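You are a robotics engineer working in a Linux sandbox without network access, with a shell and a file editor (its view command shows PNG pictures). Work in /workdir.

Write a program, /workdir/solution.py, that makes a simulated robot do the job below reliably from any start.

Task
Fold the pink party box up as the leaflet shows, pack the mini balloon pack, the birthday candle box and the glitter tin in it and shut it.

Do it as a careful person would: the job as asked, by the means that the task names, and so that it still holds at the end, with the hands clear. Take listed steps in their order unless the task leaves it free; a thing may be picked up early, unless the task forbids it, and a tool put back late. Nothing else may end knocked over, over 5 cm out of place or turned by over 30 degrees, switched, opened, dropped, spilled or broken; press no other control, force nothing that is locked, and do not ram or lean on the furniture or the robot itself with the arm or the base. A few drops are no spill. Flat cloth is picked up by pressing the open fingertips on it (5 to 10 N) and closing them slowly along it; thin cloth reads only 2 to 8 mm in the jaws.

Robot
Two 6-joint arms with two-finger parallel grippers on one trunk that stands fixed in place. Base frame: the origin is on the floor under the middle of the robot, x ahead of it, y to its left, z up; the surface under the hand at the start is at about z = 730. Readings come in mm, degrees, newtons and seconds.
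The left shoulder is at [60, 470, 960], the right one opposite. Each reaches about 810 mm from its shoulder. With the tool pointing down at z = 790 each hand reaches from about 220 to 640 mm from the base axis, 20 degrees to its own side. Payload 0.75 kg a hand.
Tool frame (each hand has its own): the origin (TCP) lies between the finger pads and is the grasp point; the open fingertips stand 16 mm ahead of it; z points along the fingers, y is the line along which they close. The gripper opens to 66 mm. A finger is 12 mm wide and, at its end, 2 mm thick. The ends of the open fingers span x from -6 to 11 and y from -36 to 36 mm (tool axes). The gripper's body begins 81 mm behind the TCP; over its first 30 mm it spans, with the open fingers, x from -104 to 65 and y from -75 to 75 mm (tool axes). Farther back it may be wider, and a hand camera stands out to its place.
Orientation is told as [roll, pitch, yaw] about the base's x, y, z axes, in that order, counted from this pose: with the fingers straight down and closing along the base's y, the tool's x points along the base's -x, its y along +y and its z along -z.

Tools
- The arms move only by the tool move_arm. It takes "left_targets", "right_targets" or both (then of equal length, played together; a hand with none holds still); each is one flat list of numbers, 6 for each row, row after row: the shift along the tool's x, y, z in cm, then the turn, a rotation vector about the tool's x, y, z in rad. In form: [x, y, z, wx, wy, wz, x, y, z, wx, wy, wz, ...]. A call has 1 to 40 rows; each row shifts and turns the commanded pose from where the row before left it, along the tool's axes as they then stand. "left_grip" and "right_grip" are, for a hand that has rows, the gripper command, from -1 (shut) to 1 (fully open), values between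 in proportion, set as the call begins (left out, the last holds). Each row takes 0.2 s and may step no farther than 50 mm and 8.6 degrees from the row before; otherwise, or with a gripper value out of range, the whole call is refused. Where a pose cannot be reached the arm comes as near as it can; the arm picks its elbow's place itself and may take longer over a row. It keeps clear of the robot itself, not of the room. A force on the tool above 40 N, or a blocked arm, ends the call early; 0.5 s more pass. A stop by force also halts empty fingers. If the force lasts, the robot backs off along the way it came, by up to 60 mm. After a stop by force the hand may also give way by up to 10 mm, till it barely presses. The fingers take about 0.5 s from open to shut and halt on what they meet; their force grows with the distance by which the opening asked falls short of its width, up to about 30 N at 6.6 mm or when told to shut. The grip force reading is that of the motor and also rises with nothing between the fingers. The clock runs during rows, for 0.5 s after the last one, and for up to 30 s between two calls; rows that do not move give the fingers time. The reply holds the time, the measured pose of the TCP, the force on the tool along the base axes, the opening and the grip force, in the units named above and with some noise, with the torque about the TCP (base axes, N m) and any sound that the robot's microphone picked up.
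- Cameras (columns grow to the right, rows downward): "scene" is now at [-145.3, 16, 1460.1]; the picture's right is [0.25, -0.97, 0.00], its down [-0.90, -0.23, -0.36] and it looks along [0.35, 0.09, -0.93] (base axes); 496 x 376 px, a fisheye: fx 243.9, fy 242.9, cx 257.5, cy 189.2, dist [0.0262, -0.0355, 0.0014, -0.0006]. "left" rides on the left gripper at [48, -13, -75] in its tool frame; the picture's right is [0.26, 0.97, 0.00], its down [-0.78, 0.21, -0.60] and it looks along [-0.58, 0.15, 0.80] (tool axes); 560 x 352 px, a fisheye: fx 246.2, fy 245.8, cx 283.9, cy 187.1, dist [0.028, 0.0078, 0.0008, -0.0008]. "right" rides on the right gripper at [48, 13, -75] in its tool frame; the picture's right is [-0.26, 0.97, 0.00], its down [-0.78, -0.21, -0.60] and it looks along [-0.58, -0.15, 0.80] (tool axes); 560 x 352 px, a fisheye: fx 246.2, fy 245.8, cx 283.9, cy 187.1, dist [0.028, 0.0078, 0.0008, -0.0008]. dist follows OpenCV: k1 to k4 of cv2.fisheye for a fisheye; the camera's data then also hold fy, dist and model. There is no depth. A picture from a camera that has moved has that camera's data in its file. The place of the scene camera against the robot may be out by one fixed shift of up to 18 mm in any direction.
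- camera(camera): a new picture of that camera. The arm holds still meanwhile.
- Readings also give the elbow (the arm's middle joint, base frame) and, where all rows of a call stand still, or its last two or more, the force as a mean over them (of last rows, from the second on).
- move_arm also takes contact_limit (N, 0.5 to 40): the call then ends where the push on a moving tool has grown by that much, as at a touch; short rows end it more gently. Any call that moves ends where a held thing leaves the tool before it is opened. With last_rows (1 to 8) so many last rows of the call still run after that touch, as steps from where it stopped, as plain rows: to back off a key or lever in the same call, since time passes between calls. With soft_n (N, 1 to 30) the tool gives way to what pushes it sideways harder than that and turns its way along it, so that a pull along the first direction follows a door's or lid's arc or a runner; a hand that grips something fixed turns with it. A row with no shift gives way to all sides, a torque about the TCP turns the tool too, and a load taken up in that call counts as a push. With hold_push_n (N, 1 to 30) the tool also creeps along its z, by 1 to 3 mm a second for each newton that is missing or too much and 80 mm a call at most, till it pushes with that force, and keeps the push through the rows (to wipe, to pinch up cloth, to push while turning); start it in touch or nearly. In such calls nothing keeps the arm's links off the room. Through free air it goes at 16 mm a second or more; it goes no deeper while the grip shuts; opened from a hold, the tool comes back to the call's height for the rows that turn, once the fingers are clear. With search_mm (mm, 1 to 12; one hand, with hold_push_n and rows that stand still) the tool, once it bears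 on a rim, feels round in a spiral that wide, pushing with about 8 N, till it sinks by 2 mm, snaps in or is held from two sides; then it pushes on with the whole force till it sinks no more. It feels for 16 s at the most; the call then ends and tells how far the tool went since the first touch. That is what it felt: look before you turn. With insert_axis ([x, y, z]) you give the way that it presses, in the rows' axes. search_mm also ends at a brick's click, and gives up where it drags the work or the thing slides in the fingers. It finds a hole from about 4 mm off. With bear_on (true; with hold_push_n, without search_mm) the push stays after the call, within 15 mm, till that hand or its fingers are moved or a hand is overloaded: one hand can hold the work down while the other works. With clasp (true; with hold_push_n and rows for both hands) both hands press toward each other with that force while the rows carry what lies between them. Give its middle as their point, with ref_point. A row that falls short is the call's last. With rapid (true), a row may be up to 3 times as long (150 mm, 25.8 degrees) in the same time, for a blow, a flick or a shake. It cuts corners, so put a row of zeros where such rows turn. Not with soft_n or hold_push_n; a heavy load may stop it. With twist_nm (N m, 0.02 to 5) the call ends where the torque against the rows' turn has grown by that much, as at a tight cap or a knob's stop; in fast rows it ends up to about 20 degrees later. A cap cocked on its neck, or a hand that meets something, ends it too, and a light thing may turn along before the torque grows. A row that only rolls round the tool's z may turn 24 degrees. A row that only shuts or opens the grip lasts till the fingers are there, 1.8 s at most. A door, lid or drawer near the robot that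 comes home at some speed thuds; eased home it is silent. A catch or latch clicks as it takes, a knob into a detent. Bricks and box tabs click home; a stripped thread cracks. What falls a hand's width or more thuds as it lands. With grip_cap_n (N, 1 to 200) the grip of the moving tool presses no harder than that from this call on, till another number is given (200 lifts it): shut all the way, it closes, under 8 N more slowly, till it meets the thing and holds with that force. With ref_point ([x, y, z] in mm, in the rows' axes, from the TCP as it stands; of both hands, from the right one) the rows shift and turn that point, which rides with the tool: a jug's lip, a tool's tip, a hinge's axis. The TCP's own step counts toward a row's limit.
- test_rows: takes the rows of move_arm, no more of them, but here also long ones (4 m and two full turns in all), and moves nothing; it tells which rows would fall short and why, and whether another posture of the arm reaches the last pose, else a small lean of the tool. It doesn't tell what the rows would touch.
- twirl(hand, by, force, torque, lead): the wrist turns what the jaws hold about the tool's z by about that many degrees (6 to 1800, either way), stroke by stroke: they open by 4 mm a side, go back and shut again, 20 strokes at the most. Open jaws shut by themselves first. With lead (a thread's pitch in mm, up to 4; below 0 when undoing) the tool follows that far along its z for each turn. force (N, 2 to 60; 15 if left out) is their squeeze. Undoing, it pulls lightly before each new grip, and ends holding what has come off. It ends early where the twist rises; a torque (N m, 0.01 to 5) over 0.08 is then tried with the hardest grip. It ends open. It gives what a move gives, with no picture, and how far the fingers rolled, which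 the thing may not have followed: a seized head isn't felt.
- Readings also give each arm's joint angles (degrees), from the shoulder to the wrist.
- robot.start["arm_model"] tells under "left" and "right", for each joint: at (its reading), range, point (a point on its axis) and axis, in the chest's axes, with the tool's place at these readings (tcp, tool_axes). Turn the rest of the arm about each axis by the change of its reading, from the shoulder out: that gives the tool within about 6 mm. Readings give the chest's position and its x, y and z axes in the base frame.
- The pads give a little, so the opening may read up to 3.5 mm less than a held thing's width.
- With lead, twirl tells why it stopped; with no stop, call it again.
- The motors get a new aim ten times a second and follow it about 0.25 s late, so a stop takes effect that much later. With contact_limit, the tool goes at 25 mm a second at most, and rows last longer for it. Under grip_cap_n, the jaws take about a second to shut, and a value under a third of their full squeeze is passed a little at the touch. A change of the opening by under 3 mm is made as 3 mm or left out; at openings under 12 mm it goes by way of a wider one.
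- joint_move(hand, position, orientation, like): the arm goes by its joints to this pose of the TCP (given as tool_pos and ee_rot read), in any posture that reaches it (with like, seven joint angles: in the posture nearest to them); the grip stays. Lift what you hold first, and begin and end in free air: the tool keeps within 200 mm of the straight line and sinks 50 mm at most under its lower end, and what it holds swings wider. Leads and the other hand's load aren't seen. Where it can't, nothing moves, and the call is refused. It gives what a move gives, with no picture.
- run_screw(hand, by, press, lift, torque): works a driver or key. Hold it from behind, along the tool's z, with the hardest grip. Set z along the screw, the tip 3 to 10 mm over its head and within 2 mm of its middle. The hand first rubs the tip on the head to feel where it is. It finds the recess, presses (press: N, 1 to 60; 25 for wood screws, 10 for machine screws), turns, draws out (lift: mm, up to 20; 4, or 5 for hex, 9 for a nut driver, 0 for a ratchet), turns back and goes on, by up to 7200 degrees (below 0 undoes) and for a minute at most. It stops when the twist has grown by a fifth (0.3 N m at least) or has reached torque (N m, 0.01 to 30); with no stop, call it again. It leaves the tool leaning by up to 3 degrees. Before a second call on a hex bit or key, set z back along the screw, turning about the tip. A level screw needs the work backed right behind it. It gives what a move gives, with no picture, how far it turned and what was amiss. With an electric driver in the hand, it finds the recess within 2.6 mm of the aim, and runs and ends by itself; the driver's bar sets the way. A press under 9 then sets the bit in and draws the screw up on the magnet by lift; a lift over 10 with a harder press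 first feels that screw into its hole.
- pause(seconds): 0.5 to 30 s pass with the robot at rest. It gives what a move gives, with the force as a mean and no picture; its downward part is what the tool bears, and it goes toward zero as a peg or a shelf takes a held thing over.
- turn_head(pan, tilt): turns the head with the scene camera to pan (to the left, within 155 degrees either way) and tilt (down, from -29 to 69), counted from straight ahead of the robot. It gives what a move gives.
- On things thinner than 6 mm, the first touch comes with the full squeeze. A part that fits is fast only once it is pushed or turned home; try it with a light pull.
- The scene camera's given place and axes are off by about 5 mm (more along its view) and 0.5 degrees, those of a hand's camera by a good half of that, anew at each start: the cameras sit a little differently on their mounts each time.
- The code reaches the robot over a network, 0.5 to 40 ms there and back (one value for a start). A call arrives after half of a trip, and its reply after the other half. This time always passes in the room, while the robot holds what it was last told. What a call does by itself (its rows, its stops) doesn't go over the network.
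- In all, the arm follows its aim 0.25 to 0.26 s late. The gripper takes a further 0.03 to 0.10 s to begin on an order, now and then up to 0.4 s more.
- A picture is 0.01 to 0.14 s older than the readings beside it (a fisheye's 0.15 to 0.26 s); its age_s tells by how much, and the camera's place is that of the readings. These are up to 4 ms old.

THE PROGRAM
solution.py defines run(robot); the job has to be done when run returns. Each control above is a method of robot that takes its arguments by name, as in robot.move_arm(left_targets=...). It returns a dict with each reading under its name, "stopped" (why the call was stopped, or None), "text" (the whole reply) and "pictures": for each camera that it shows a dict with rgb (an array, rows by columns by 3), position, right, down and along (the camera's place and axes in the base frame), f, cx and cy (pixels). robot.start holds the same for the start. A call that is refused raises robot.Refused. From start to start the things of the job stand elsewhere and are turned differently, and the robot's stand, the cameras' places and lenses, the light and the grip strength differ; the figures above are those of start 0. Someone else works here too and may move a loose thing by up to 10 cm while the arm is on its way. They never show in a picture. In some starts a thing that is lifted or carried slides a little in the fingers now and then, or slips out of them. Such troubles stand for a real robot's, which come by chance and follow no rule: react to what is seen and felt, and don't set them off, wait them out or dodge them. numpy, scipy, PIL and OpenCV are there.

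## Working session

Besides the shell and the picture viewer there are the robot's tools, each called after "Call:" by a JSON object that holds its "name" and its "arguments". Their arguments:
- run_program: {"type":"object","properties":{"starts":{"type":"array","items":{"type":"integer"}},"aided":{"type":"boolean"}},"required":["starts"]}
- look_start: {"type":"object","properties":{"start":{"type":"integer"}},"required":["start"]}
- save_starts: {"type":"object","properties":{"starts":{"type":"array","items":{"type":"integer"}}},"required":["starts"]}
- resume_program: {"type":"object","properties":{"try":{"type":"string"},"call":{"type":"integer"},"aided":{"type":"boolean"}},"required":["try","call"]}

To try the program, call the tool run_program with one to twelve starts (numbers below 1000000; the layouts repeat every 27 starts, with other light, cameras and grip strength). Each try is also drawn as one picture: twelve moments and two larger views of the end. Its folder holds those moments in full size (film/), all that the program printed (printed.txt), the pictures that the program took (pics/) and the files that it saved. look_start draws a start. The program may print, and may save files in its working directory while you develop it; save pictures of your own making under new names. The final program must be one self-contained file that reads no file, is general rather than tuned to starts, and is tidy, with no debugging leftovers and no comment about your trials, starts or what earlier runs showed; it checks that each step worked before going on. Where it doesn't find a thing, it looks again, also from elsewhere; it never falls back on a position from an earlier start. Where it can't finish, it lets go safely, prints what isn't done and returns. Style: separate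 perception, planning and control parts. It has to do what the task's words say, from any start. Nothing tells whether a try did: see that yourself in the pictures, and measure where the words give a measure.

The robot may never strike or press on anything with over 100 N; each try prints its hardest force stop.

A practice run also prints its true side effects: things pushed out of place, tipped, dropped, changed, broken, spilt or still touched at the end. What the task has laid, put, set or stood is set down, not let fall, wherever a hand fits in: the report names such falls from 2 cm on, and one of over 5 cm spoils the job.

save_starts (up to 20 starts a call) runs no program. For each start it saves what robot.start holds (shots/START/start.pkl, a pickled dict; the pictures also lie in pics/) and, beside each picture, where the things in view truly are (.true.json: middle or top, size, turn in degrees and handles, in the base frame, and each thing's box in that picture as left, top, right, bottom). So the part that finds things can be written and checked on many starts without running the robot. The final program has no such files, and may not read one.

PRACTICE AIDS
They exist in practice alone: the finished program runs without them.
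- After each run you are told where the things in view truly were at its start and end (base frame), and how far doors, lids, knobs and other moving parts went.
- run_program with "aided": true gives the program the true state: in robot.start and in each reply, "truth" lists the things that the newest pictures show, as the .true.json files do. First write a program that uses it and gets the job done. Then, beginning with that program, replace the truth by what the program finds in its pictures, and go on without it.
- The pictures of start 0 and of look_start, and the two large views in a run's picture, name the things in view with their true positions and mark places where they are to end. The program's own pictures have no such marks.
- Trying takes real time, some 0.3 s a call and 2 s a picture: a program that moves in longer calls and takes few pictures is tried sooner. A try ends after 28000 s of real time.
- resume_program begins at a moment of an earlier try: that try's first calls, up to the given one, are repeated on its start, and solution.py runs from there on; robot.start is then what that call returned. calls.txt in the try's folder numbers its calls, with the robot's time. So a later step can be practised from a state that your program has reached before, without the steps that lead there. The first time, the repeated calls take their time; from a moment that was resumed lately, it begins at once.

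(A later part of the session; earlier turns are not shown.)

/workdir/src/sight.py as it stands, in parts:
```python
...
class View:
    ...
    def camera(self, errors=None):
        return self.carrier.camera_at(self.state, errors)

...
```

```bash
cd /workdir; cat dev/traced.py; sed -n 1,110p src/plan.py; cat src/box.py
```

```text
"""Job with a trace of every call (uses the truth only for printing)"""
import sys; sys.path[:0]=['/workdir/dev','/workdir/src']
from base import Logged, readlog
from steps import *
import pickle,copy,inspect,time
np.set_printoptions(suppress=True,linewidth=200,precision=1)
def heading(t): return np.degrees(np.arctan2(t[1,0],t[0,0]))
def sh(n): return ''.join(w[0] for w in n.split())+('g' if 'wing' in n else '') if ' ' in n else n
def f(v,p=0): return '['+' '.join('%.*f'%(p,x) for x in v)+']'
SKIP={'take','call','play','move','grip','wait','view','let_up','where','say','look','views','attempt','run','<lambda>','<listcomp>'}
class Traced(Job):
    ARM=('errors','command','command_known','aim','lead','trim','push','push_point')
    def __init__(s,robot,resume=None):
        s.tf=open('trace.txt','w'); s.T={}; s.G={}; s.ang={n:0. for n in CREASES}; s.shown=dict(s.ang); s.now=robot.start.get('t',0); s.true=None; s.states={}; s.mover=None; s.base=0
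        super().__init__(Logged(robot)); s.truth(robot.start)
        if resume:
            S=pickle.load(open('/workdir/runs/%s/states.pkl'%resume[0],'rb')); k=resume[1]; d=S[k]; s.base=k
            for a,x in zip((s.left,s.right),d['arms']): a.__dict__.update(x)
            s.head.errors=d['head']; s.box=Box(*d['box'][0],*d['box'][1:]); s.__dict__.update({k:v for k,v in d['job'].items()}); s.ang={**d['ang'],**{n:x['now'] for n,x in s.T.items() if n in PANELS}}
    @property
    def ncall(s): return s.base+s.robot.n-1
    def keep(s,label):
        s.states[s.ncall]=copy.deepcopy(dict(arms=[{k:getattr(a,k) for k in s.ARM} for a in(s.left,s.right)],head=s.head.errors,box=(s.box.place,s.box.angles,s.box.tilt),ang=s.ang,job={k:getattr(s,k) for k in('first_place','spot')}))
        pickle.dump(s.states,open('states.pkl','wb')); s.say('== %s'%label)
    def say(s,t): s.tf.write('%d %.0fs %s\n'%(s.ncall,s.now,t)); s.tf.flush()
    def where(s):
        out=[]; fr=inspect.currentframe()
        while fr:
            n=fr.f_code.co_name
            if n not in SKIP and '/src/' in fr.f_code.co_filename: out.append(n+(':%d'%fr.f_lineno if fr.f_code.co_filename.endswith('steps.py') and not any(':' in x for x in out) else ''))
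            fr=fr.f_back
        k=[i for i,x in enumerate(out) if ':' in x]
        return '<'.join(out[max(0,k[0]-1):k[0]+2] if k else out[:1])
    def truth(s,o):
        if 'truth' not in o: return
        t=o['truth']; t=t['things'] if isinstance(t,dict) else t
        s.G.update({x['name']:x for x in t}); s.T={x['name'].replace('pink party ','').replace('box ',''):x for x in t}
        s.ang.update({n:x['now'] for n,x in s.T.items() if n in PANELS})
        if 'box' not in s.T: return
        b=s.T['box']; p=np.array(b['centre'][:2]+[b['yaw']+90],float); N=[n for n in s.T if n in PANELS]
        def mk(x): return Box(*x[:3],s.ang,pose(x[3]*Z,from_rotvec([*x[4:],0])))
        def res(x):
            F=mk(x).frames(); r=[apply(F['floor'],CARD/2*Z)-b['centre']]
            for n in N:
                d=apply(F[n],PANELS[n].crease)-s.T[n]['pivot']; ax=F[n][:3,:3]@PANELS[n].axis; r+=[d-ax*(d@ax),30*np.cross(ax,s.T[n]['axis'])]
            return np.concatenate(r+[.01*x[3:]])
        s.true=mk(least_squares(res,np.r_[p,b['centre'][2]-731,0,0],max_nfev=8).x)
    def take(s,o):
        super().take(o); s.truth(o); s.now=o.get('t',s.now); a=s.mover; t=s.where()
        if a:
            B=(s.true or s.box).frame; t+=' %s %s e%s g%.1f F%s'%(a.side[0],f((inverse(B)@a.hand)[:3,3]),f(B[:3,:3].T@(a.hand-a.goal)[:3,3]),a.gap,f(B[:3,:3].T@np.array(o.get(a.side+'_mean force',o[a.side+'_contact_force']),float)))
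        ch=[n for n in CREASES if abs(s.ang[n]-s.shown[n])>2.5]; t+=' '+' '.join('%s=%.0f'%(sh(n),s.ang[n]) for n in ch); s.shown.update({n:s.ang[n] for n in ch})
        if s.true:
            p=np.r_[s.true.frame[:2,3],heading(s.true.frame),s.true.frame[2,3]-TABLE]
            if np.abs(p-getattr(s,'shownp',0)).max()>2.5: t+=' box'+f(p); s.shownp=p
        if o.get('stopped'): t+=' STOP '+o['stopped'][:80]
        if o.get('heard'): t+=' HEARD '+str(o['heard'])
        if 'out of reach' in o.get('text',''): t+=' OUT '+[v for k,v in o.items() if 'out of reach' in k][0][:110]
        if a or ch or not t.startswith(('calib','approach')): s.say(t)
        return o
    def play(s,a,*x,**k):
        s.mover=a
        try: return super().play(a,*x,**k)
        finally: s.mover=None
    def view(s,arm=None):
        v=super().view(arm); s.truth(s.robot.last); s.robot.note('view',cam=arm.side if arm else 'scene',state=v.state,errors=v.carrier.errors.copy()); return v
    def look(s,*arms,expected=(),lifted=False):
        s.robot.note('look',box=(s.box.place,s.box.angles,s.box.tilt),expected=dict(expected),lifted=lifted); pre=s.box
        try: super().look(*arms,expected=expected,lifted=lifted)
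        finally:
            s.robot.note('seen',box=(s.box.place,s.box.angles,s.box.tilt),true=s.true and (s.true.place,s.true.angles,s.true.tilt))
            def d(a,b): e=inverse(b.frame)@a.frame; return f(e[:3,3],1)+f(to_rotvec(e[:3,:3]),1)
            s.say('LOOK '+s.where()+' moved'+d(s.box,pre)+(' err'+d(s.box,s.true) if s.true else '')+' '+' '.join('%s=%.0f'%(sh(n),s.box.angles[n])+('(%.0f)'%s.ang[n] if n in s.T else '') for n in CREASES if n in expected or (n in s.T and abs(s.box.angles[n]-s.ang[n])>4)))
    def locate(s,name,*a,**k):
        F=super().locate(name,*a,**k); t=[x for n,x in s.G.items() if n.endswith(name)]; s.robot.note('locate',good=name,frame=F)
        s.say('LOCATE %s %s'%(name,None if F is None else f([*F[:3,3],heading(F)],1)+(' true%s'%f(t[0]['centre'][:2]+[t[0]['foot_top_z'][0],t[0]['yaw']+90]) if t else ''))); return F
    def calibrate(s):
        super().calibrate(); s.say('CAL %s %s %s box%s true%s'%(f(s.left.errors,1),f(s.right.errors,1),f(s.head.errors,1),f(s.box.place,1),s.true and f(s.true.place,1)))
    def survey(s,creases):
        super().survey(creases); s.say('SURVEY %s true%s '%(f(s.box.place),s.true and f(s.true.place))+' '.join('%s=%.0f(%.0f)'%(sh(n),s.box.angles[n],s.ang[n]) for n in creases))
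    def overhang(s):
        o=super().overhang(); s.say('OVERHANG %.0f box%s'%(o,f(s.box.place))); return o
    def clear_hands(s):
        e=sys.exc_info()[1]; s.say('CLEAR %s'%e); super().clear_hands()
for name in 'get_ready raise_long_walls drag_blank lever_front_wall raise_front_wall hand_over crease_left_flap take_back_wall crease_right_flap raise_back_wall fold_ears hold fold_ear close_left_side close_right_side raise_side draw_ears roll_side pack fold_lid_flaps fold_wing shut_lid slide_inwards'.split():
    def wrapit(name):
        def g(s,*a,**k): s.keep(name+str(list(a) or '')); return getattr(Job,name)(s,*a,**k)
        return g
    setattr(Traced,name,wrapit(name))
SKIP.add('g')
from room import *

# ---------------------------------------------------------------------------
# Planning: hand poses for the moves that fold the box
# ---------------------------------------------------------------------------


PARKING = {"left": (330, 400, 1010), "right": (330, -150, 1000)}


def hand_pose(point, pointing, camera):
    """The fingers point along `pointing`; the small camera is on the side of `camera`."""
    z = unit(pointing)
    y = unit(np.cross(z, camera))
    return pose(point, np.column_stack([np.cross(y, z), y, z]))


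def slant(side, outward, ahead=0.0):
    """Downward; the wrist stands out to one side of the box and towards its lid by these angles."""
    return -unit([np.tan(np.radians(ahead)), side * np.tan(np.radians(outward)), 1])


def pitched(x, angle, height=0.0):
    """The blank raised, with its lid end turned up about the line across it at x."""
    return pose(height * Z) @ hinge([x, 0, 0], Y, -angle)


def drag_stance(box):
    """Both fingertips on the blank's floor, at the end of it where the hand has more room."""
    return max((box.frame @ hand_pose([x, 0, CARD + 1], -Z, -X) for x in (35, -30)),
               key=lambda hand: min(40, room_left(apply(hand, PALM))))


def lever_stance(box):
    """One fingertip inside the front wall's crease, the other beyond its edge: pose, the first one's inset, span.

    A flat wall is taken at its thumb notch, which leaves the jaws more room."""
    panel, angle = PANELS["front wall"], np.radians(box.angles["front wall"])
    length, aside = (47.0, -1.2) if angle < 0.15 else (panel.length, 30.0)
    reach, height = length * np.cos(angle), length * np.sin(angle)
    inset = np.clip(61 - reach, 6, 16)
    pivot = panel.crease - panel.out * inset + aside * Y + CARD / 2 * Z
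    hand = box.frame @ pose(pivot, turn(panel.axis, -2.65)) @ hand_pose(panel.out * 65.3 / 2, -Z, Y)
    return hand, inset, inset + reach - 0.09 * height


def wall_grip(box, angle):
    """The front wall pinched from its edge, as it stands at that angle."""
    return box.folded({"front wall": angle}).frames()["front wall"] @ hand_pose([-72.5, 30, CARD / 2], X, Y)


def flap_grip(box, side, y):
    """A flat side flap pinched from its end, with the fingertips that far from the box's middle."""
    return box.frames()[SIDE_NAME[side] + " outer wall"] @ hand_pose([-5, side * y, CARD / 2], -side * Y, -X)


def flap_lowered(place, height, roll, bend):
    """The right hand holds the blank by its flap; the blank's left end is rolled down, and the flap bent up."""
    tilt = pose(height * Z) @ hinge([0, -83.3, 0], X, -roll)
    return flap_grip(Box(*place, {"right outer wall": bend}, tilt), RIGHT, 132)


def back_grip(box):
    """The back wall pinched from its left upper corner."""
    return box.frames()["back wall"] @ hand_pose([96.5, 71, CARD / 2], turn(Z, -41) @ -Y, X)


def hold_down(box, side):
    """Both fingertips on a flat outer wall."""
    return box.frame @ hand_pose([0, side * 118, CARD + 1], slant(side, 22), side * Y)


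# The hand's slant (outward, ahead) and its turn about itself at the start, the middle and the end of an ear's way.
EAR_STANCE = {
    (LEFT, "back"): ((39, 41, 41), (5, -13, -20), (113, 158, 142)),
    (LEFT, "front"): ((32, 26, 26), (1, 2, 4), (82, 56, 50)),
    (RIGHT, "back"): ((29, 31, 30), (-1, -15, -20), (104, 133, 135)),
    (RIGHT, "front"): ((17, 18, 32), (-7, -9, 8), (76, 38, 26)),
}
EAR_GAP = {"back": 36.0, "front": 26.0}


def ear_push(box, side, end, angle, away=0.0):
    """The ear stands between the fingers, and the outer one's tip pushes it near its lower edge."""
    name, sign = f"{SIDE_NAME[side]} {end} ear", 1 if end == "back" else -1
    outward, ahead, spin = (np.interp(angle, [0, 72, 144], knots) for knots in EAR_STANCE[side, end])
    wall = np.interp(angle, [0, 100], [box.angles[end + " wall"], 90])
    axes, ear = box.frame[:3, :3], box.folded({name: angle, end + " wall": wall}).frames()[name]
    reach = np.interp(angle, [0, 80, 144], [37, 31, 38])
    tip = hand_pose(apply(ear, [sign * 65.5, side * (80 + reach), 0]),
                    axes @ slant(side, outward, ahead), axes @ turn(Z, side * spin) @ X)
    finger = np.array([1, sign * side, 1])
    depth = apply(inverse(ear) @ tip, FINGER[FINGER[:, 2] == 0] * finger)[:, 2].max()
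    return pose(-(depth + away) * ear[:3, 2]) @ tip @ pose([0, -finger[1] * EAR_GAP[end] / 2, 0])


def side_wall(box, side, outer, top, inner):
    """The inner wall's frame with the three creases of that side at these angles."""
    name = SIDE_NAME[side]
    angles = {name + " outer wall": outer, name + " wall top": top, name + " inner wall": inner}
    return box.folded(angles).frames()[name + " inner wall"]


def side_grip(box, side, outer, top):
    """The inner wall pinched from its edge."""
    return side_wall(box, side, outer, top, 0) @ hand_pose([-14, side * 177, CARD / 2], -side * Y, X)


def astride(box, side, tip, gap, lean):
    """The jaws close across a side of the box; `tip` is the end of the finger that is nearer to the box's middle."""
from geom import *

# ---------------------------------------------------------------------------
# The box. Its frame lies on the table under the middle of the floor, with x
# towards the lid. Outlines and creases are those of the flat blank.
# ---------------------------------------------------------------------------

TABLE = 730.0
CARD = 3.0
LEFT, RIGHT = 1, -1
SIDE_NAME = {LEFT: "left", RIGHT: "right"}


class Panel:
    """A piece of card. `crease` is a point of its crease, `out` points from there across the panel."""

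    def __init__(self, parent, crease, out, outline):
        self.parent = parent
        self.crease = np.array([*crease, CARD / 2])
        self.out = np.array([*out, 0.0])
        self.axis = np.cross(self.out, Z)
        self.outline = np.array(outline, float)
        self.length = ((self.outline - self.crease[:2]) @ self.out[:2]).max()
        low, high = self.outline.min(0), self.outline.max(0)
        xs, ys = (np.linspace(a, b, int((b - a) / 6) + 2) for a, b in zip(low, high))
        grid = np.array([(x, y, CARD / 2) for x in xs for y in ys])
        self.grid = grid[self.covers(grid, -1.5)]

    def covers(self, points, margin=0.0):
        """Which points of the flat blank's plane lie on this panel."""
        contour = self.outline.astype(np.float32)
        return np.array([cv2.pointPolygonTest(contour, (float(x), float(y)), True) > margin for x, y in points[:, :2]])


def both_halves(half):
    return half + [(x, -y) for x, y in reversed(half) if y]


def cut_panels():
    panels = {
        "floor": Panel(None, (0, 0), (1, 0), both_halves([(-51.5, 83.3), (51.5, 83.3)])),
        "front wall": Panel("floor", (-51.5, 0), (-1, 0), both_halves(
            [(-98, 0), (-101, 7), (-107.3, 10), (-107.3, 80), (-51.5, 80)])),
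        "back wall": Panel("floor", (51.5, 0), (1, 0), both_halves([(51.5, 80), (106.4, 80)])),
        "lid": Panel("back wall", (106.4, 0), (1, 0), both_halves([(106.4, 72), (206.2, 72)])),
        "tuck flap": Panel("lid", (206.2, 0), (1, 0), both_halves(
            [(206.2, 67.7), (235, 67.7), (243, 66), (249.4, 61.8), (253.7, 55.3), (255.2, 47.7)])),
    }
    ear = [(54.5, 80), (54.5, 127.7), (89.5, 127.7), (104.5, 100), (104.5, 80)]
    wing = [(107.5, 72), (112.5, 85), (122.7, 98.5), (135, 108.2), (152, 118.3), (184, 118.3), (199, 72)]
    for m, side in SIDE_NAME.items():
        for name, parent, y, outline in (
                ("front ear", "front wall", 80, [(-x, y) for x, y in ear]),
                ("back ear", "back wall", 80, ear),
                ("outer wall", "floor", 83.3, [(-53, 83.3), (-53, 138.3), (53, 138.3), (53, 83.3)]),
                ("wall top", side + " outer wall", 138.3, [(-49.3, 138.3), (-49.3, 145), (49.3, 145), (49.3, 138.3)]),
                ("inner wall", side + " wall top", 145, [(-49.3, 145), (-46.3, 197), (46.3, 197), (49.3, 145)]),
                ("lid wing", "lid", 72, wing)):
            panels[f"{side} {name}"] = Panel(parent, (0, m * y), (0, m), [(x, m * y) for x, y in outline])
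        panels[side + " wall top"].length += panels[side + " inner wall"].length
    return panels


PANELS = cut_panels()


class Box:
    """Where the box stands and how far each crease is folded."""

    def __init__(self, x, y, yaw, angles=None, tilt=np.eye(4)):
        self.place = np.array([x, y, yaw], float)
        self.tilt = tilt
        self.angles = {name: 0.0 for name in PANELS if name != "floor"}
        self.angles.update(angles or {})

    @property
    def frame(self):
        return pose([*self.place[:2], TABLE], turn(Z, self.place[2])) @ self.tilt

    def folded(self, changes):
        return Box(*self.place, {**self.angles, **changes}, self.tilt)

    def frames(self):
        """For each panel, the pose that takes points of the flat blank to the room."""
        frames = {"floor": self.frame}
        for name, angle in self.angles.items():
            panel = PANELS[name]
            frames[name] = frames[panel.parent] @ hinge(panel.crease, panel.axis, angle)
        return frames


# The goods in the order of packing: length, width and height.
GOODS = {"balloon pack": (72.0, 56.0, 16.0), "candle box": (68.0, 40.0, 16.0), "glitter tin": (44.0, 44.0, 17.0)}
```

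```bash
cd /workdir; sed -n 72,100p runs/106_start230/calls.txt | cut -c1-330; cat runs/106_start230/printed.txt; ls runs/106_start230 runs/106_start230/pics | head -80; sed -n 60,100p runs/107_start230/trace.txt | cut -c1-260
```

```text
72 110.0 s camera
73 113.4 s move_arm
74 113.4 s camera
75 114.4 s pause
76 114.5 s camera
77 115.2 s move_arm
78 116.4 s move_arm
79 117.3 s move_arm
80 118.0 s move_arm
81 118.8 s move_arm
82 120.7 s move_arm
83 121.6 s move_arm
84 124.6 s move_arm
85 125.5 s move_arm
86 126.4 s move_arm
87 128.0 s move_arm
88 129.1 s move_arm
89 130.6 s move_arm
90 130.7 s camera
91 131.7 s pause
92 131.7 s camera
93 133.8 s move_arm
94 133.9 s camera
95 134.9 s pause
96 134.9 s camera
97 135.8 s move_arm
98 135.8 s camera
99 136.9 s pause
100 136.9 s camera
Trouble in raising the front and back walls: the box does not stay in its place
Trouble in raising the front and back walls: the box is not where it was
Trouble in raising the front and back walls: the box is not where it was
Trouble in raising the front and back walls: the box is not where it was
Not done: raising the front and back walls, folding in the ears, rolling the left wall, rolling the right wall, packing the balloon pack, packing the candle box, packing the glitter tin, folding the lid's flaps, shutting the lid, sliding the box in from the table's edge.
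runs/106_start230:
calls.txt
film
film.png
pics
printed.txt
solution.py

runs/106_start230/pics:
000_left.json
000_left.png
000_right.json
000_right.png
000_scene.json
000_scene.png
002_scene.json
002_scene.png
010_left.json
010_left.png
013_left.json
013_left.png
017_left.json
017_left.png
021_left.json
021_left.png
024_left.json
024_left.png
028_left.json
028_left.png
031_left.json
031_left.png
035_left.json
035_left.png
040_right.json
040_right.png
044_right.json
044_right.png
048_right.json
048_right.png
051_right.json
051_right.png
055_right.json
055_right.png
058_right.json
058_right.png
062_right.json
062_right.png
066_right.json
066_right.png
070_scene.json
070_scene.png
072_scene.json
072_scene.png
074_left.json
074_left.png
084_scene.json
084_scene.png
086_left.json
086_left.png
088_scene.json
088_scene.png
090_left.json
090_left.png
106_scene.json
106_scene.png
108_left.json
108_left.png
110_scene.json
110_scene.png
112_left.json
112_left.png
114_scene.json
114_scene.png
116_left.json
116_left.png
118_scene.json
118_scene.png
120_left.json
120_left.png
128_scene.json
100 140s press<lever_front_wall:104<raise_long_walls l [-76 28 2] e[-0 1 1] g65.5 F[-3 6 18] 
101 140s press<lever_front_wall:104<raise_long_walls l [-76 28 2] e[-0 1 -0] g65.5 F[-0 4 23] 
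102 142s lever_front_wall:106<raise_long_walls l [-68 28 2] e[5 0 0] g43.1 F[4 -1 20] fw=45 box[402 231 15 -0]
103 148s lever_front_wall:115<raise_long_walls l [-51 29 6] e[6 1 -10] g2.5 F[2 -1 11] fw=135
104 149s roll_back:143<leave_lever l [-51 29 6] e[0 0 -0] g2.5 F[-8 7 17] 
105 152s roll_back:143<leave_lever l [-55 28 3] e[-3 -1 -2] g2.5 F[1 -3 13] fw=81
106 153s leave_lever:134<lever_front_wall l [-55 28 3] e[-0 -1 -0] g2.5 F[-2 5 3] 
107 155s let_go<leave_lever:135<lever_front_wall l [-70 28 81] e[0 -1 -1] g39.5 F[-1 0 -5] fw=78
108 156s lever_front_wall:122<raise_long_walls l [-69 28 100] e[0 -0 -1] g65.5 F[-1 -0 -6] 
110 157s lever_front_wall:123<raise_long_walls 
111 157s LOOK lever_front_wall:123<raise_long_walls moved[-8.3 -0.6 0.0][-0.0 -0.0 0.2] err[-3.6 -2.9 -0.3][-0.0 -0.4 -0.2] fw=76(78)
```

```bash
cd /workdir; grep -n "lever\|roll_back" runs/107_start230/trace.txt | cut -c1-220; cat dev/base.py; cat > solution.py <<'E'
def run(robot):
    s=robot.start
    for k in ('t','left_tool_pos','left_ee_rot','left_contact_force','left_finger_gap','left_gripper_force','left_joint angles','stopped','heard'):
        print(k,s.get(k))
    o=robot.camera(camera='scene'); o=robot.camera(camera='left')
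    t=o.get('truth') or s.get('truth'); t=t['things'] if isinstance(t,dict) else t
    for x in t:
        if x['name'].endswith(('box','front wall')) and 'party' in x['name']: print({k:v for k,v in x.items() if k in('name','centre','yaw','now','pivot','axis')})
E
```

```text
36:72 111s == lever_front_wall
37:73 115s swing<approach:40<lever_front_wall l [-74 -4 46] e[-1 -1 -1] g66.1 F[4 -7 -6] 
38:76 116s LOOK approach:41<lever_front_wall moved[-0.1 -0.5 0.0][-0.0 0.0 0.1] err[-3.3 -3.1 -0.4][-0.0 0.1 -0.2] 
39:77 116s lever_front_wall:103<raise_long_walls l [-74 -4 31] e[-1 0 -0] g66.1 F[1 -1 3] 
40:78 118s press<lever_front_wall:104<raise_long_walls l [-73 -1 9] e[0 -1 -0] g66.1 F[-2 6 2] 
41:79 119s press<lever_front_wall:104<raise_long_walls l [-73 -4 2] e[1 0 1] g66.1 F[-3 7 7] 
42:80 119s press<lever_front_wall:104<raise_long_walls l [-73 -4 2] e[1 -0 1] g65.8 F[-2 6 16] 
43:81 120s press<lever_front_wall:104<raise_long_walls l [-73 -4 2] e[0 -0 -0] g65.5 F[1 3 21] 
44:82 122s lever_front_wall:106<raise_long_walls l [-74 -4 2] e[-1 0 -0] g54.3 F[2 -2 21]  box[407 232 15 0]
45:83 123s lever_front_wall:113<raise_long_walls l [-74 -4 3] e[0 -0 -0] g54.0 F[-5 7 23] 
46:84 126s lever_front_wall:115<raise_long_walls l [-69 -4 22] e[-5 -1 0] g42.3 F[-13 12 30] fw=56 box[410 232 16 -0]
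47:85 127s roll_back:143<leave_lever l [-68 -4 22] e[0 -0 0] g42.3 F[-8 8 18] 
48:86 128s roll_back:143<leave_lever l [-69 -4 21] e[1 -0 -2] g43.7 F[8 -5 13] fw=26
49:87 130s roll_back:143<leave_lever l [-78 -4 14] e[0 -0 -0] g49.0 F[4 -3 14] 
50:88 131s leave_lever:131<lever_front_wall l [-78 -5 68] e[-1 -1 -1] g50.7 F[-1 2 -6] 
51:89 132s lever_front_wall:122<raise_long_walls l [-74 -4 101] e[-1 -1 -1] g65.5 F[5 -8 -4] 
52:91 133s lever_front_wall:123<raise_long_walls 
53:92 133s LOOK lever_front_wall:123<raise_long_walls moved[-0.3 -0.2 0.0][-0.0 -0.0 0.3] err[-3.2 -2.9 -0.2][0.0 0.2 -0.2] fw=26(26)
54:92 133s == lever_front_wall
55:93 134s swing<approach:40<lever_front_wall l [-76 26 71] e[0 -1 0] g65.5 F[3 -7 -3] 
56:96 136s LOOK approach:41<lever_front_wall moved[0.2 0.1 0.0][-0.0 -0.0 -0.0] err[-3.0 -2.7 -0.2][0.1 0.2 -0.2] 
57:97 136s lever_front_wall:103<raise_long_walls l [-77 28 56] e[-0 0 -0] g65.5 F[0 -2 3] 
58:98 138s press<lever_front_wall:104<raise_long_walls l [-75 29 10] e[1 -2 0] g65.5 F[-3 5 3] 
59:99 139s press<lever_front_wall:104<raise_long_walls l [-76 28 2] e[0 1 1] g65.8 F[-3 8 9] 
60:100 140s press<lever_front_wall:104<raise_long_walls l [-76 28 2] e[-0 1 1] g65.5 F[-3 6 18] 
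61:101 140s press<lever_front_wall:104<raise_long_walls l [-76 28 2] e[-0 1 -0] g65.5 F[-0 4 23] 
62:102 142s lever_front_wall:106<raise_long_walls l [-68 28 2] e[5 0 0] g43.1 F[4 -1 20] fw=45 box[402 231 15 -0]
63:103 148s lever_front_wall:115<raise_long_walls l [-51 29 6] e[6 1 -10] g2.5 F[2 -1 11] fw=135
64:104 149s roll_back:143<leave_lever l [-51 29 6] e[0 0 -0] g2.5 F[-8 7 17] 
65:105 152s roll_back:143<leave_lever l [-55 28 3] e[-3 -1 -2] g2.5 F[1 -3 13] fw=81
66:106 153s leave_lever:134<lever_front_wall l [-55 28 3] e[-0 -1 -0] g2.5 F[-2 5 3] 
67:107 155s let_go<leave_lever:135<lever_front_wall l [-70 28 81] e[0 -1 -1] g39.5 F[-1 0 -5] fw=78
68:108 156s lever_front_wall:122<raise_long_walls l [-69 28 100] e[0 -0 -1] g65.5 F[-1 -0 -6] 
69:110 157s lever_front_wall:123<raise_long_walls 
70:111 157s LOOK lever_front_wall:123<raise_long_walls moved[-8.3 -0.6 0.0][-0.0 -0.0 0.2] err[-3.6 -2.9 -0.3][-0.0 -0.4 -0.2] fw=76(78)
import numpy as np, pickle
from scipy.spatial.transform import Rotation as Ro
R0=np.diag([-1.,1,-1])
def rot(rpy): return Ro.from_euler('xyz',rpy,degrees=True).as_matrix()@R0
def rpy(R): return Ro.from_matrix(R@R0).as_euler('xyz',degrees=True)
def Rx(a): return Ro.from_euler('x',a,degrees=True).as_matrix()
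def Ry(a): return Ro.from_euler('y',a,degrees=True).as_matrix()
def Rz(a): return Ro.from_euler('z',a,degrees=True).as_matrix()
class Logged:
    """Wraps the robot, keeps every call and reply in log.pkl"""
    def __init__(s,robot):
        s._r=robot; s.start=robot.start; s.Refused=robot.Refused; s.f=open('log.pkl','wb'); s.tag=''; s.n=0
        s._put('start',{},robot.start)
    def _put(s,name,k,o):
        o=dict(o); s.last=o
        pickle.dump((s.n,s.tag,name,k,o),s.f); s.f.flush(); s.n+=1
    def note(s,name,**k):
        pickle.dump((s.n-1,s.tag,'note:'+name,k,{}),s.f); s.f.flush()
    def __getattr__(s,name):
        def call(**k):
            o=getattr(s._r,name)(**k); s._put(name,k,o); return o
        return call
def readlog(path):
    out=[]
    with open(path+'/log.pkl','rb') as f:
        while True:
            try: out.append(pickle.load(f))
            except EOFError: return out
class Arm:
    def __init__(s,robot,side):
        s.r=robot;s.side=side
        s.p=np.array(robot.start[side+'_tool_pos'],float); s.R=rot(robot.start[side+'_ee_rot'])
    def go(s,p,R=None,step=30,still=0,**k):
        p=np.array(p,float); R=s.R if R is None else R
        rv=Ro.from_matrix(s.R.T@R).as_rotvec()
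        n=int(max(1,np.ceil(np.linalg.norm(p-s.p)/step),np.ceil(np.linalg.norm(rv)/0.14)))
        rows=[];Rc=s.R.copy()
        for i in range(n):
            rows+=list(Rc.T@(p-s.p)/n/10)+list(rv/n)
            Rc=Rc@Ro.from_rotvec(rv/n).as_matrix()
        rows+=[0]*6*still
        if 'grip' in k: k[s.side+'_grip']=k.pop('grip')
        o=s.r.move_arm(**{s.side+'_targets':[float(x) for x in rows]},**k)
        s.p=p;s.R=R
        s.r.note('cmd',side=s.side,p=p,R=R)
        return o
```

Call:
{"name": "resume_program", "arguments": {"try": "106_start230", "call": 84, "aided": true}}

```text
start 230: the program ran to its end; ended at 125 s after 2 calls; force stops 0; side effects: partybox is still touched; partybox front is still touched; picture: runs/108_start230/film.png
truly, at the start (base frame, mm): pink party box middle [437.0, 256.0, 731.0], turned -75.0 degrees; mini balloon pack middle [417.0, -91.0, 747.0], turned 102.0 degrees; pink party box inside top [441.0, 257.0, 733.0], turned -75.0 degrees; birthday candle box middle [585.0, -68.0, 747.0], turned 95.0 degrees; glitter tin middle [501.0, -80.0, 747.0], turned 98.0 degrees; pink party box front wall middle [361.0, 236.0, 731.0], turned to 0.0 degrees (shut 90.0, open 0.0); pink party box left front ear middle [336.0, 335.0, 731.0], turned to -0.0 degrees (shut 90.0, open 0.0); pink party box left outer wall middle [408.0, 363.0, 731.0], turned to -0.0 degrees (shut 90.0, open 0.0); pink party box right front ear middle [388.0, 137.0, 731.0], turned to -0.0 degrees (shut 90.0, open 0.0); pink party box left wall top middle [400.0, 393.0, 731.0], turned to -0.0 degrees (shut 90.0, open 0.0); pink party box right outer wall middle [465.0, 149.0, 731.0], turned to -0.0 degrees (shut 90.0, open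 0.0); pink party box left inner wall middle [393.0, 422.0, 731.0], turned to -0.0 degrees (shut 90.0, open 0.0); pink party box back wall middle [513.0, 276.0, 731.0], turned to -0.0 degrees (shut 90.0, open 0.0); pink party box left back ear middle [486.0, 375.0, 731.0], turned to 0.0 degrees (shut 90.0, open 0.0); pink party box right wall top middle [473.0, 119.0, 731.0], turned to -0.0 degrees (shut 90.0, open 0.0); pink party box right back ear middle [538.0, 177.0, 731.0], turned to 0.0 degrees (shut 90.0, open 0.0)
truly, at the end (base frame, mm): pink party box middle [414.0, 235.0, 731.0], turned -74.0 degrees; mini balloon pack middle [417.0, -91.0, 747.0], turned 102.0 degrees; pink party box inside top [418.0, 236.0, 733.0], turned -74.0 degrees; birthday candle box middle [585.0, -68.0, 747.0], turned 95.0 degrees; glitter tin middle [501.0, -80.0, 747.0], turned 98.0 degrees; pink party box front wall middle [350.0, 216.0, 754.0], turned to 55.4 degrees (shut 90.0, open 0.0); pink party box right front ear middle [379.0, 118.0, 753.0], turned to 0.1 degrees (shut 90.0, open 0.0); pink party box left front ear middle [322.0, 315.0, 753.0], turned to 0.3 degrees (shut 90.0, open 0.0); pink party box right outer wall middle [445.0, 128.0, 732.0], turned to 0.4 degrees (shut 90.0, open 0.0); pink party box left outer wall middle [384.0, 342.0, 732.0], turned to 1.1 degrees (shut 90.0, open 0.0); pink party box back wall middle [490.0, 257.0, 732.0], turned to 0.0 degrees (shut 90.0, open 0.0); pink party box right wall top middle [453.0, 98.0, 732.0], turned to -0.0 degrees (shut 90.0, open 0.0); pink party box right back ear middle [517.0, 158.0, 732.0], turned to 0.1 degrees (shut 90.0, open 0.0); pink party box left back ear middle [461.0, 355.0, 732.0],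 turned to 0.4 degrees (shut 90.0, open 0.0); pink party box right inner wall middle [461.0, 70.0, 732.0], turned to -0.0 degrees (shut 90.0, open 0.0); pink party box left inner wall middle [367.0, 400.0, 733.0], turned to -0.0 degrees (shut 90.0, open 0.0)
truly, parts that move: pink party box front wall turns from 90 (shut) to 0 (open) degrees: 0 at the start, 0 to 55.4 on the way, 55.4 at the end; pink party box left front ear turns from 90 (shut) to 0 (open) degrees: -0 at the start, -0 to 0.3 on the way, 0.3 at the end; pink party box left outer wall turns from 90 (shut) to 0 (open) degrees: -0 at the start, -0 to 1.1 on the way, 1.1 at the end; pink party box right front ear turns from 90 (shut) to 0 (open) degrees: -0 at the start, -0 to 0.1 on the way, 0.1 at the end; pink party box left wall top turns from 90 (shut) to 0 (open) degrees: -0 at the start, -0 to -0 on the way, -0 at the end; pink party box right outer wall turns from 90 (shut) to 0 (open) degrees: -0 at the start, -0 to 0.4 on the way, 0.4 at the end; pink party box left inner wall turns from 90 (shut) to 0 (open) degrees: -0 at the start, -0 to -0 on the way, -0 at the end; pink party box back wall turns from 90 (shut) to 0 (open) degrees: -0 at the start, -0 to -0 on the way, 0 at the end
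t 124.6
left_tool_pos [362.9, 215.3, 755.0]
left_ee_rot [-50.4, 0.4, -77.2]
left_contact_force [-17.1, 6.5, 27.6]
left_finger_gap 42.3
left_gripper_force 10.5
left_joint angles [26.1, 55.3, 0.0, 76.4, 28.6, 91.5, -61.8]
stopped None
heard None
{'name': 'pink party box', 'centre': [414.0, 235.0, 731.0], 'yaw': -74.0}
{'name': 'pink party box front wall', 'centre': [350.0, 216.0, 754.0], 'axis': [-0.27, 0.96, 0.0], 'pivot': [365.0, 221.0, 731.0], 'now': 55.4}
```

Call:
{"name": "resume_program", "arguments": {"try": "106_start230", "call": 86, "aided": true}}

```text
start 230: the program ran to its end; ended at 126 s after 2 calls; force stops 0; side effects: partybox is still touched; picture: runs/109_start230/film.png
truly, at the start (base frame, mm): pink party box middle [437.0, 256.0, 731.0], turned -75.0 degrees; mini balloon pack middle [417.0, -91.0, 747.0], turned 102.0 degrees; pink party box inside top [441.0, 257.0, 733.0], turned -75.0 degrees; birthday candle box middle [585.0, -68.0, 747.0], turned 95.0 degrees; glitter tin middle [501.0, -80.0, 747.0], turned 98.0 degrees; pink party box front wall middle [361.0, 236.0, 731.0], turned to 0.0 degrees (shut 90.0, open 0.0); pink party box left front ear middle [336.0, 335.0, 731.0], turned to -0.0 degrees (shut 90.0, open 0.0); pink party box left outer wall middle [408.0, 363.0, 731.0], turned to -0.0 degrees (shut 90.0, open 0.0); pink party box right front ear middle [388.0, 137.0, 731.0], turned to -0.0 degrees (shut 90.0, open 0.0); pink party box left wall top middle [400.0, 393.0, 731.0], turned to -0.0 degrees (shut 90.0, open 0.0); pink party box right outer wall middle [465.0, 149.0, 731.0], turned to -0.0 degrees (shut 90.0, open 0.0); pink party box left inner wall middle [393.0, 422.0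, 731.0], turned to -0.0 degrees (shut 90.0, open 0.0); pink party box back wall middle [513.0, 276.0, 731.0], turned to -0.0 degrees (shut 90.0, open 0.0); pink party box left back ear middle [486.0, 375.0, 731.0], turned to 0.0 degrees (shut 90.0, open 0.0); pink party box right wall top middle [473.0, 119.0, 731.0], turned to -0.0 degrees (shut 90.0, open 0.0); pink party box right back ear middle [538.0, 177.0, 731.0], turned to 0.0 degrees (shut 90.0, open 0.0)
truly, at the end (base frame, mm): pink party box middle [414.0, 235.0, 731.0], turned -74.0 degrees; mini balloon pack middle [417.0, -91.0, 747.0], turned 102.0 degrees; pink party box inside top [418.0, 236.0, 733.0], turned -74.0 degrees; birthday candle box middle [585.0, -68.0, 747.0], turned 95.0 degrees; glitter tin middle [501.0, -80.0, 747.0], turned 98.0 degrees; pink party box front wall middle [341.0, 214.0, 743.0], turned to 26.2 degrees (shut 90.0, open 0.0); pink party box right front ear middle [371.0, 116.0, 743.0], turned to 0.1 degrees (shut 90.0, open 0.0); pink party box left front ear middle [314.0, 313.0, 743.0], turned to 0.3 degrees (shut 90.0, open 0.0); pink party box right outer wall middle [445.0, 128.0, 732.0], turned to 0.4 degrees (shut 90.0, open 0.0); pink party box left outer wall middle [384.0, 342.0, 732.0], turned to 1.0 degrees (shut 90.0, open 0.0); pink party box back wall middle [490.0, 257.0, 732.0], turned to 0.0 degrees (shut 90.0, open 0.0); pink party box right wall top middle [454.0, 99.0, 732.0], turned to -0.0 degrees (shut 90.0, open 0.0); pink party box right back ear middle [517.0, 158.0, 732.0], turned to 0.1 degrees (shut 90.0, open 0.0); pink party box left back ear middle [461.0, 355.0, 732.0], turned to 0.4 degrees (shut 90.0, open 0.0); pink party box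 right inner wall middle [462.0, 70.0, 732.0], turned to -0.0 degrees (shut 90.0, open 0.0); pink party box left inner wall middle [367.0, 400.0, 733.0], turned to -0.0 degrees (shut 90.0, open 0.0)
truly, parts that move: pink party box front wall turns from 90 (shut) to 0 (open) degrees: 0 at the start, 0 to 55.5 on the way, 26.2 at the end; pink party box left front ear turns from 90 (shut) to 0 (open) degrees: -0 at the start, -0 to 0.3 on the way, 0.3 at the end; pink party box left outer wall turns from 90 (shut) to 0 (open) degrees: -0 at the start, -0 to 1.1 on the way, 1 at the end; pink party box right front ear turns from 90 (shut) to 0 (open) degrees: -0 at the start, -0 to 0.1 on the way, 0.1 at the end; pink party box left wall top turns from 90 (shut) to 0 (open) degrees: -0 at the start, -0 to -0 on the way, -0 at the end; pink party box right outer wall turns from 90 (shut) to 0 (open) degrees: -0 at the start, -0 to 0.4 on the way, 0.4 at the end; pink party box left inner wall turns from 90 (shut) to 0 (open) degrees: -0 at the start, -0 to -0 on the way, -0 at the end; pink party box back wall turns from 90 (shut) to 0 (open) degrees: -0 at the start, -0 to -0 on the way, 0 at the end
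t 126.4
left_tool_pos [362.3, 214.7, 754.7]
left_ee_rot [-48.4, 0.6, -77.1]
left_contact_force [9.2, -4.4, 11.7]
left_finger_gap 43.7
left_gripper_force 0.1
left_joint angles [26.5, 54.0, 0.0, 78.0, 27.9, 89.3, -61.5]
stopped None
heard None
{'name': 'pink party box', 'centre': [414.0, 235.0, 731.0], 'yaw': -74.0}
{'name': 'pink party box front wall', 'centre': [341.0, 214.0, 743.0], 'axis': [-0.28, 0.96, 0.0], 'pivot': [365.0, 221.0, 731.0], 'now': 26.2}
```

Call:
{"name": "resume_program", "arguments": {"try": "106_start230", "call": 87, "aided": true}}

```text
start 230: the program ran to its end; ended at 128 s after 2 calls; force stops 0; side effects: partybox is still touched; partybox front is still touched; picture: runs/110_start230/film.png
truly, at the start (base frame, mm): pink party box middle [437.0, 256.0, 731.0], turned -75.0 degrees; mini balloon pack middle [417.0, -91.0, 747.0], turned 102.0 degrees; pink party box inside top [441.0, 257.0, 733.0], turned -75.0 degrees; birthday candle box middle [585.0, -68.0, 747.0], turned 95.0 degrees; glitter tin middle [501.0, -80.0, 747.0], turned 98.0 degrees; pink party box front wall middle [361.0, 236.0, 731.0], turned to 0.0 degrees (shut 90.0, open 0.0); pink party box left front ear middle [336.0, 335.0, 731.0], turned to -0.0 degrees (shut 90.0, open 0.0); pink party box left outer wall middle [408.0, 363.0, 731.0], turned to -0.0 degrees (shut 90.0, open 0.0); pink party box right front ear middle [388.0, 137.0, 731.0], turned to -0.0 degrees (shut 90.0, open 0.0); pink party box left wall top middle [400.0, 393.0, 731.0], turned to -0.0 degrees (shut 90.0, open 0.0); pink party box right outer wall middle [465.0, 149.0, 731.0], turned to -0.0 degrees (shut 90.0, open 0.0); pink party box left inner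 wall middle [393.0, 422.0, 731.0], turned to -0.0 degrees (shut 90.0, open 0.0); pink party box back wall middle [513.0, 276.0, 731.0], turned to -0.0 degrees (shut 90.0, open 0.0); pink party box left back ear middle [486.0, 375.0, 731.0], turned to 0.0 degrees (shut 90.0, open 0.0); pink party box right wall top middle [473.0, 119.0, 731.0], turned to -0.0 degrees (shut 90.0, open 0.0); pink party box right back ear middle [538.0, 177.0, 731.0], turned to 0.0 degrees (shut 90.0, open 0.0)
truly, at the end (base frame, mm): pink party box middle [414.0, 235.0, 739.0], turned -74.0 degrees; mini balloon pack middle [417.0, -91.0, 747.0], turned 102.0 degrees; pink party box inside top [417.0, 236.0, 741.0], turned -74.0 degrees; birthday candle box middle [585.0, -68.0, 747.0], turned 95.0 degrees; glitter tin middle [501.0, -80.0, 747.0], turned 98.0 degrees; pink party box front wall middle [340.0, 214.0, 740.0], turned to 26.2 degrees (shut 90.0, open 0.0); pink party box right front ear middle [369.0, 115.0, 740.0], turned to 0.1 degrees (shut 90.0, open 0.0); pink party box left front ear middle [313.0, 312.0, 740.0], turned to 0.3 degrees (shut 90.0, open 0.0); pink party box right outer wall middle [444.0, 128.0, 739.0], turned to 1.3 degrees (shut 90.0, open 0.0); pink party box left outer wall middle [383.0, 341.0, 739.0], turned to 1.4 degrees (shut 90.0, open 0.0); pink party box back wall middle [489.0, 256.0, 750.0], turned to -0.2 degrees (shut 90.0, open 0.0); pink party box right wall top middle [453.0, 98.0, 740.0], turned to -0.0 degrees (shut 90.0, open 0.0); pink party box right back ear middle [516.0, 158.0, 750.0], turned to 0.1 degrees (shut 90.0, open 0.0); pink party box left back ear middle [459.0, 354.0, 750.0], turned to 0.4 degrees (shut 90.0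, open 0.0); pink party box right inner wall middle [461.0, 70.0, 741.0], turned to -0.0 degrees (shut 90.0, open 0.0); pink party box left inner wall middle [366.0, 400.0, 741.0], turned to -0.0 degrees (shut 90.0, open 0.0)
truly, parts that move: pink party box front wall turns from 90 (shut) to 0 (open) degrees: 0 at the start, 0 to 55.5 on the way, 26.2 at the end; pink party box left front ear turns from 90 (shut) to 0 (open) degrees: -0 at the start, -0 to 0.3 on the way, 0.3 at the end; pink party box left outer wall turns from 90 (shut) to 0 (open) degrees: -0 at the start, -0 to 1.4 on the way, 1.4 at the end; pink party box right front ear turns from 90 (shut) to 0 (open) degrees: -0 at the start, -0 to 0.1 on the way, 0.1 at the end; pink party box left wall top turns from 90 (shut) to 0 (open) degrees: -0 at the start, -0 to -0 on the way, -0 at the end; pink party box right outer wall turns from 90 (shut) to 0 (open) degrees: -0 at the start, -0 to 1.3 on the way, 1.3 at the end; pink party box left inner wall turns from 90 (shut) to 0 (open) degrees: -0 at the start, -0 to -0 on the way, -0 at the end; pink party box back wall turns from 90 (shut) to 0 (open) degrees: -0 at the start, -0.2 to -0 on the way, -0.2 at the end
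t 128.0
left_tool_pos [350.1, 209.1, 754.4]
left_ee_rot [-21.9, 0.9, -76.9]
left_contact_force [5.2, -4.0, 13.8]
left_finger_gap 49.3
left_gripper_force 0.1
left_joint angles [34.2, 38.5, 0.0, 98.2, 17.7, 60.4, -53.7]
stopped None
heard None
{'name': 'pink party box', 'centre': [414.0, 235.0, 739.0], 'yaw': -74.0}
{'name': 'pink party box front wall', 'centre': [340.0, 214.0, 740.0], 'axis': [-0.28, 0.96, 0.0], 'pivot': [365.0, 221.0, 731.0], 'now': 26.2}
```

Call:
{"name": "resume_program", "arguments": {"try": "106_start230", "call": 88, "aided": true}}

```text
start 230: the program ran to its end; ended at 129 s after 2 calls; force stops 0; side effects: partybox is still touched; partybox front is still touched; partybox does not stay where it was left; picture: runs/111_start230/film.png
truly, at the start (base frame, mm): pink party box middle [437.0, 256.0, 731.0], turned -75.0 degrees; mini balloon pack middle [417.0, -91.0, 747.0], turned 102.0 degrees; pink party box inside top [441.0, 257.0, 733.0], turned -75.0 degrees; birthday candle box middle [585.0, -68.0, 747.0], turned 95.0 degrees; glitter tin middle [501.0, -80.0, 747.0], turned 98.0 degrees; pink party box front wall middle [361.0, 236.0, 731.0], turned to 0.0 degrees (shut 90.0, open 0.0); pink party box left front ear middle [336.0, 335.0, 731.0], turned to -0.0 degrees (shut 90.0, open 0.0); pink party box left outer wall middle [408.0, 363.0, 731.0], turned to -0.0 degrees (shut 90.0, open 0.0); pink party box right front ear middle [388.0, 137.0, 731.0], turned to -0.0 degrees (shut 90.0, open 0.0); pink party box left wall top middle [400.0, 393.0, 731.0], turned to -0.0 degrees (shut 90.0, open 0.0); pink party box right outer wall middle [465.0, 149.0, 731.0], turned to -0.0 degrees (shut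 90.0, open 0.0); pink party box left inner wall middle [393.0, 422.0, 731.0], turned to -0.0 degrees (shut 90.0, open 0.0); pink party box back wall middle [513.0, 276.0, 731.0], turned to -0.0 degrees (shut 90.0, open 0.0); pink party box left back ear middle [486.0, 375.0, 731.0], turned to 0.0 degrees (shut 90.0, open 0.0); pink party box right wall top middle [473.0, 119.0, 731.0], turned to -0.0 degrees (shut 90.0, open 0.0); pink party box right back ear middle [538.0, 177.0, 731.0], turned to 0.0 degrees (shut 90.0, open 0.0)
truly, at the end (base frame, mm): pink party box middle [414.0, 234.0, 794.0], turned -74.0 degrees; mini balloon pack middle [417.0, -91.0, 747.0], turned 102.0 degrees; pink party box inside top [417.0, 235.0, 796.0], turned -74.0 degrees; birthday candle box middle [585.0, -68.0, 747.0], turned 95.0 degrees; glitter tin middle [501.0, -80.0, 747.0], turned 98.0 degrees; pink party box front wall middle [340.0, 213.0, 792.0], turned to 26.2 degrees (shut 90.0, open 0.0); pink party box right front ear middle [369.0, 115.0, 792.0], turned to 0.1 degrees (shut 90.0, open 0.0); pink party box left front ear middle [313.0, 312.0, 792.0], turned to 0.3 degrees (shut 90.0, open 0.0); pink party box right outer wall middle [444.0, 127.0, 795.0], turned to 0.5 degrees (shut 90.0, open 0.0); pink party box left outer wall middle [384.0, 341.0, 794.0], turned to 0.4 degrees (shut 90.0, open 0.0); pink party box back wall middle [489.0, 255.0, 808.0], turned to -0.3 degrees (shut 90.0, open 0.0); pink party box right wall top middle [452.0, 97.0, 795.0], turned to -0.0 degrees (shut 90.0, open 0.0); pink party box right back ear middle [515.0, 156.0, 808.0], turned to 0.1 degrees (shut 90.0, open 0.0); pink party box left back ear middle [460.0, 353.0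, 808.0], turned to 0.4 degrees (shut 90.0, open 0.0); pink party box right inner wall middle [460.0, 68.0, 795.0], turned to -0.0 degrees (shut 90.0, open 0.0); pink party box left inner wall middle [367.0, 399.0, 794.0], turned to -0.0 degrees (shut 90.0, open 0.0)
truly, parts that move: pink party box front wall turns from 90 (shut) to 0 (open) degrees: 0 at the start, 0 to 55.5 on the way, 26.2 at the end; pink party box left front ear turns from 90 (shut) to 0 (open) degrees: -0 at the start, -0 to 0.3 on the way, 0.3 at the end; pink party box left outer wall turns from 90 (shut) to 0 (open) degrees: -0 at the start, -0 to 1.4 on the way, 0.4 at the end; pink party box right front ear turns from 90 (shut) to 0 (open) degrees: -0 at the start, -0 to 0.1 on the way, 0.1 at the end; pink party box left wall top turns from 90 (shut) to 0 (open) degrees: -0 at the start, -0 to -0 on the way, -0 at the end; pink party box right outer wall turns from 90 (shut) to 0 (open) degrees: -0 at the start, -0 to 1.3 on the way, 0.5 at the end; pink party box left inner wall turns from 90 (shut) to 0 (open) degrees: -0 at the start, -0 to -0 on the way, -0 at the end; pink party box back wall turns from 90 (shut) to 0 (open) degrees: -0 at the start, -0.3 to -0 on the way, -0.3 at the end
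t 129.1
left_tool_pos [349.9, 208.5, 808.1]
left_ee_rot [-21.8, 1.1, -76.9]
left_contact_force [-0.1, -0.4, -6.9]
left_finger_gap 50.7
left_gripper_force 0.4
left_joint angles [34.4, 31.6, 0.0, 97.9, 16.5, 67.2, -51.0]
stopped None
heard None
{'name': 'pink party box', 'centre': [414.0, 234.0, 794.0], 'yaw': -74.0}
{'name': 'pink party box front wall', 'centre': [340.0, 213.0, 792.0], 'axis': [-0.27, 0.96, 0.0], 'pivot': [365.0, 220.0, 785.0], 'now': 26.2}
```

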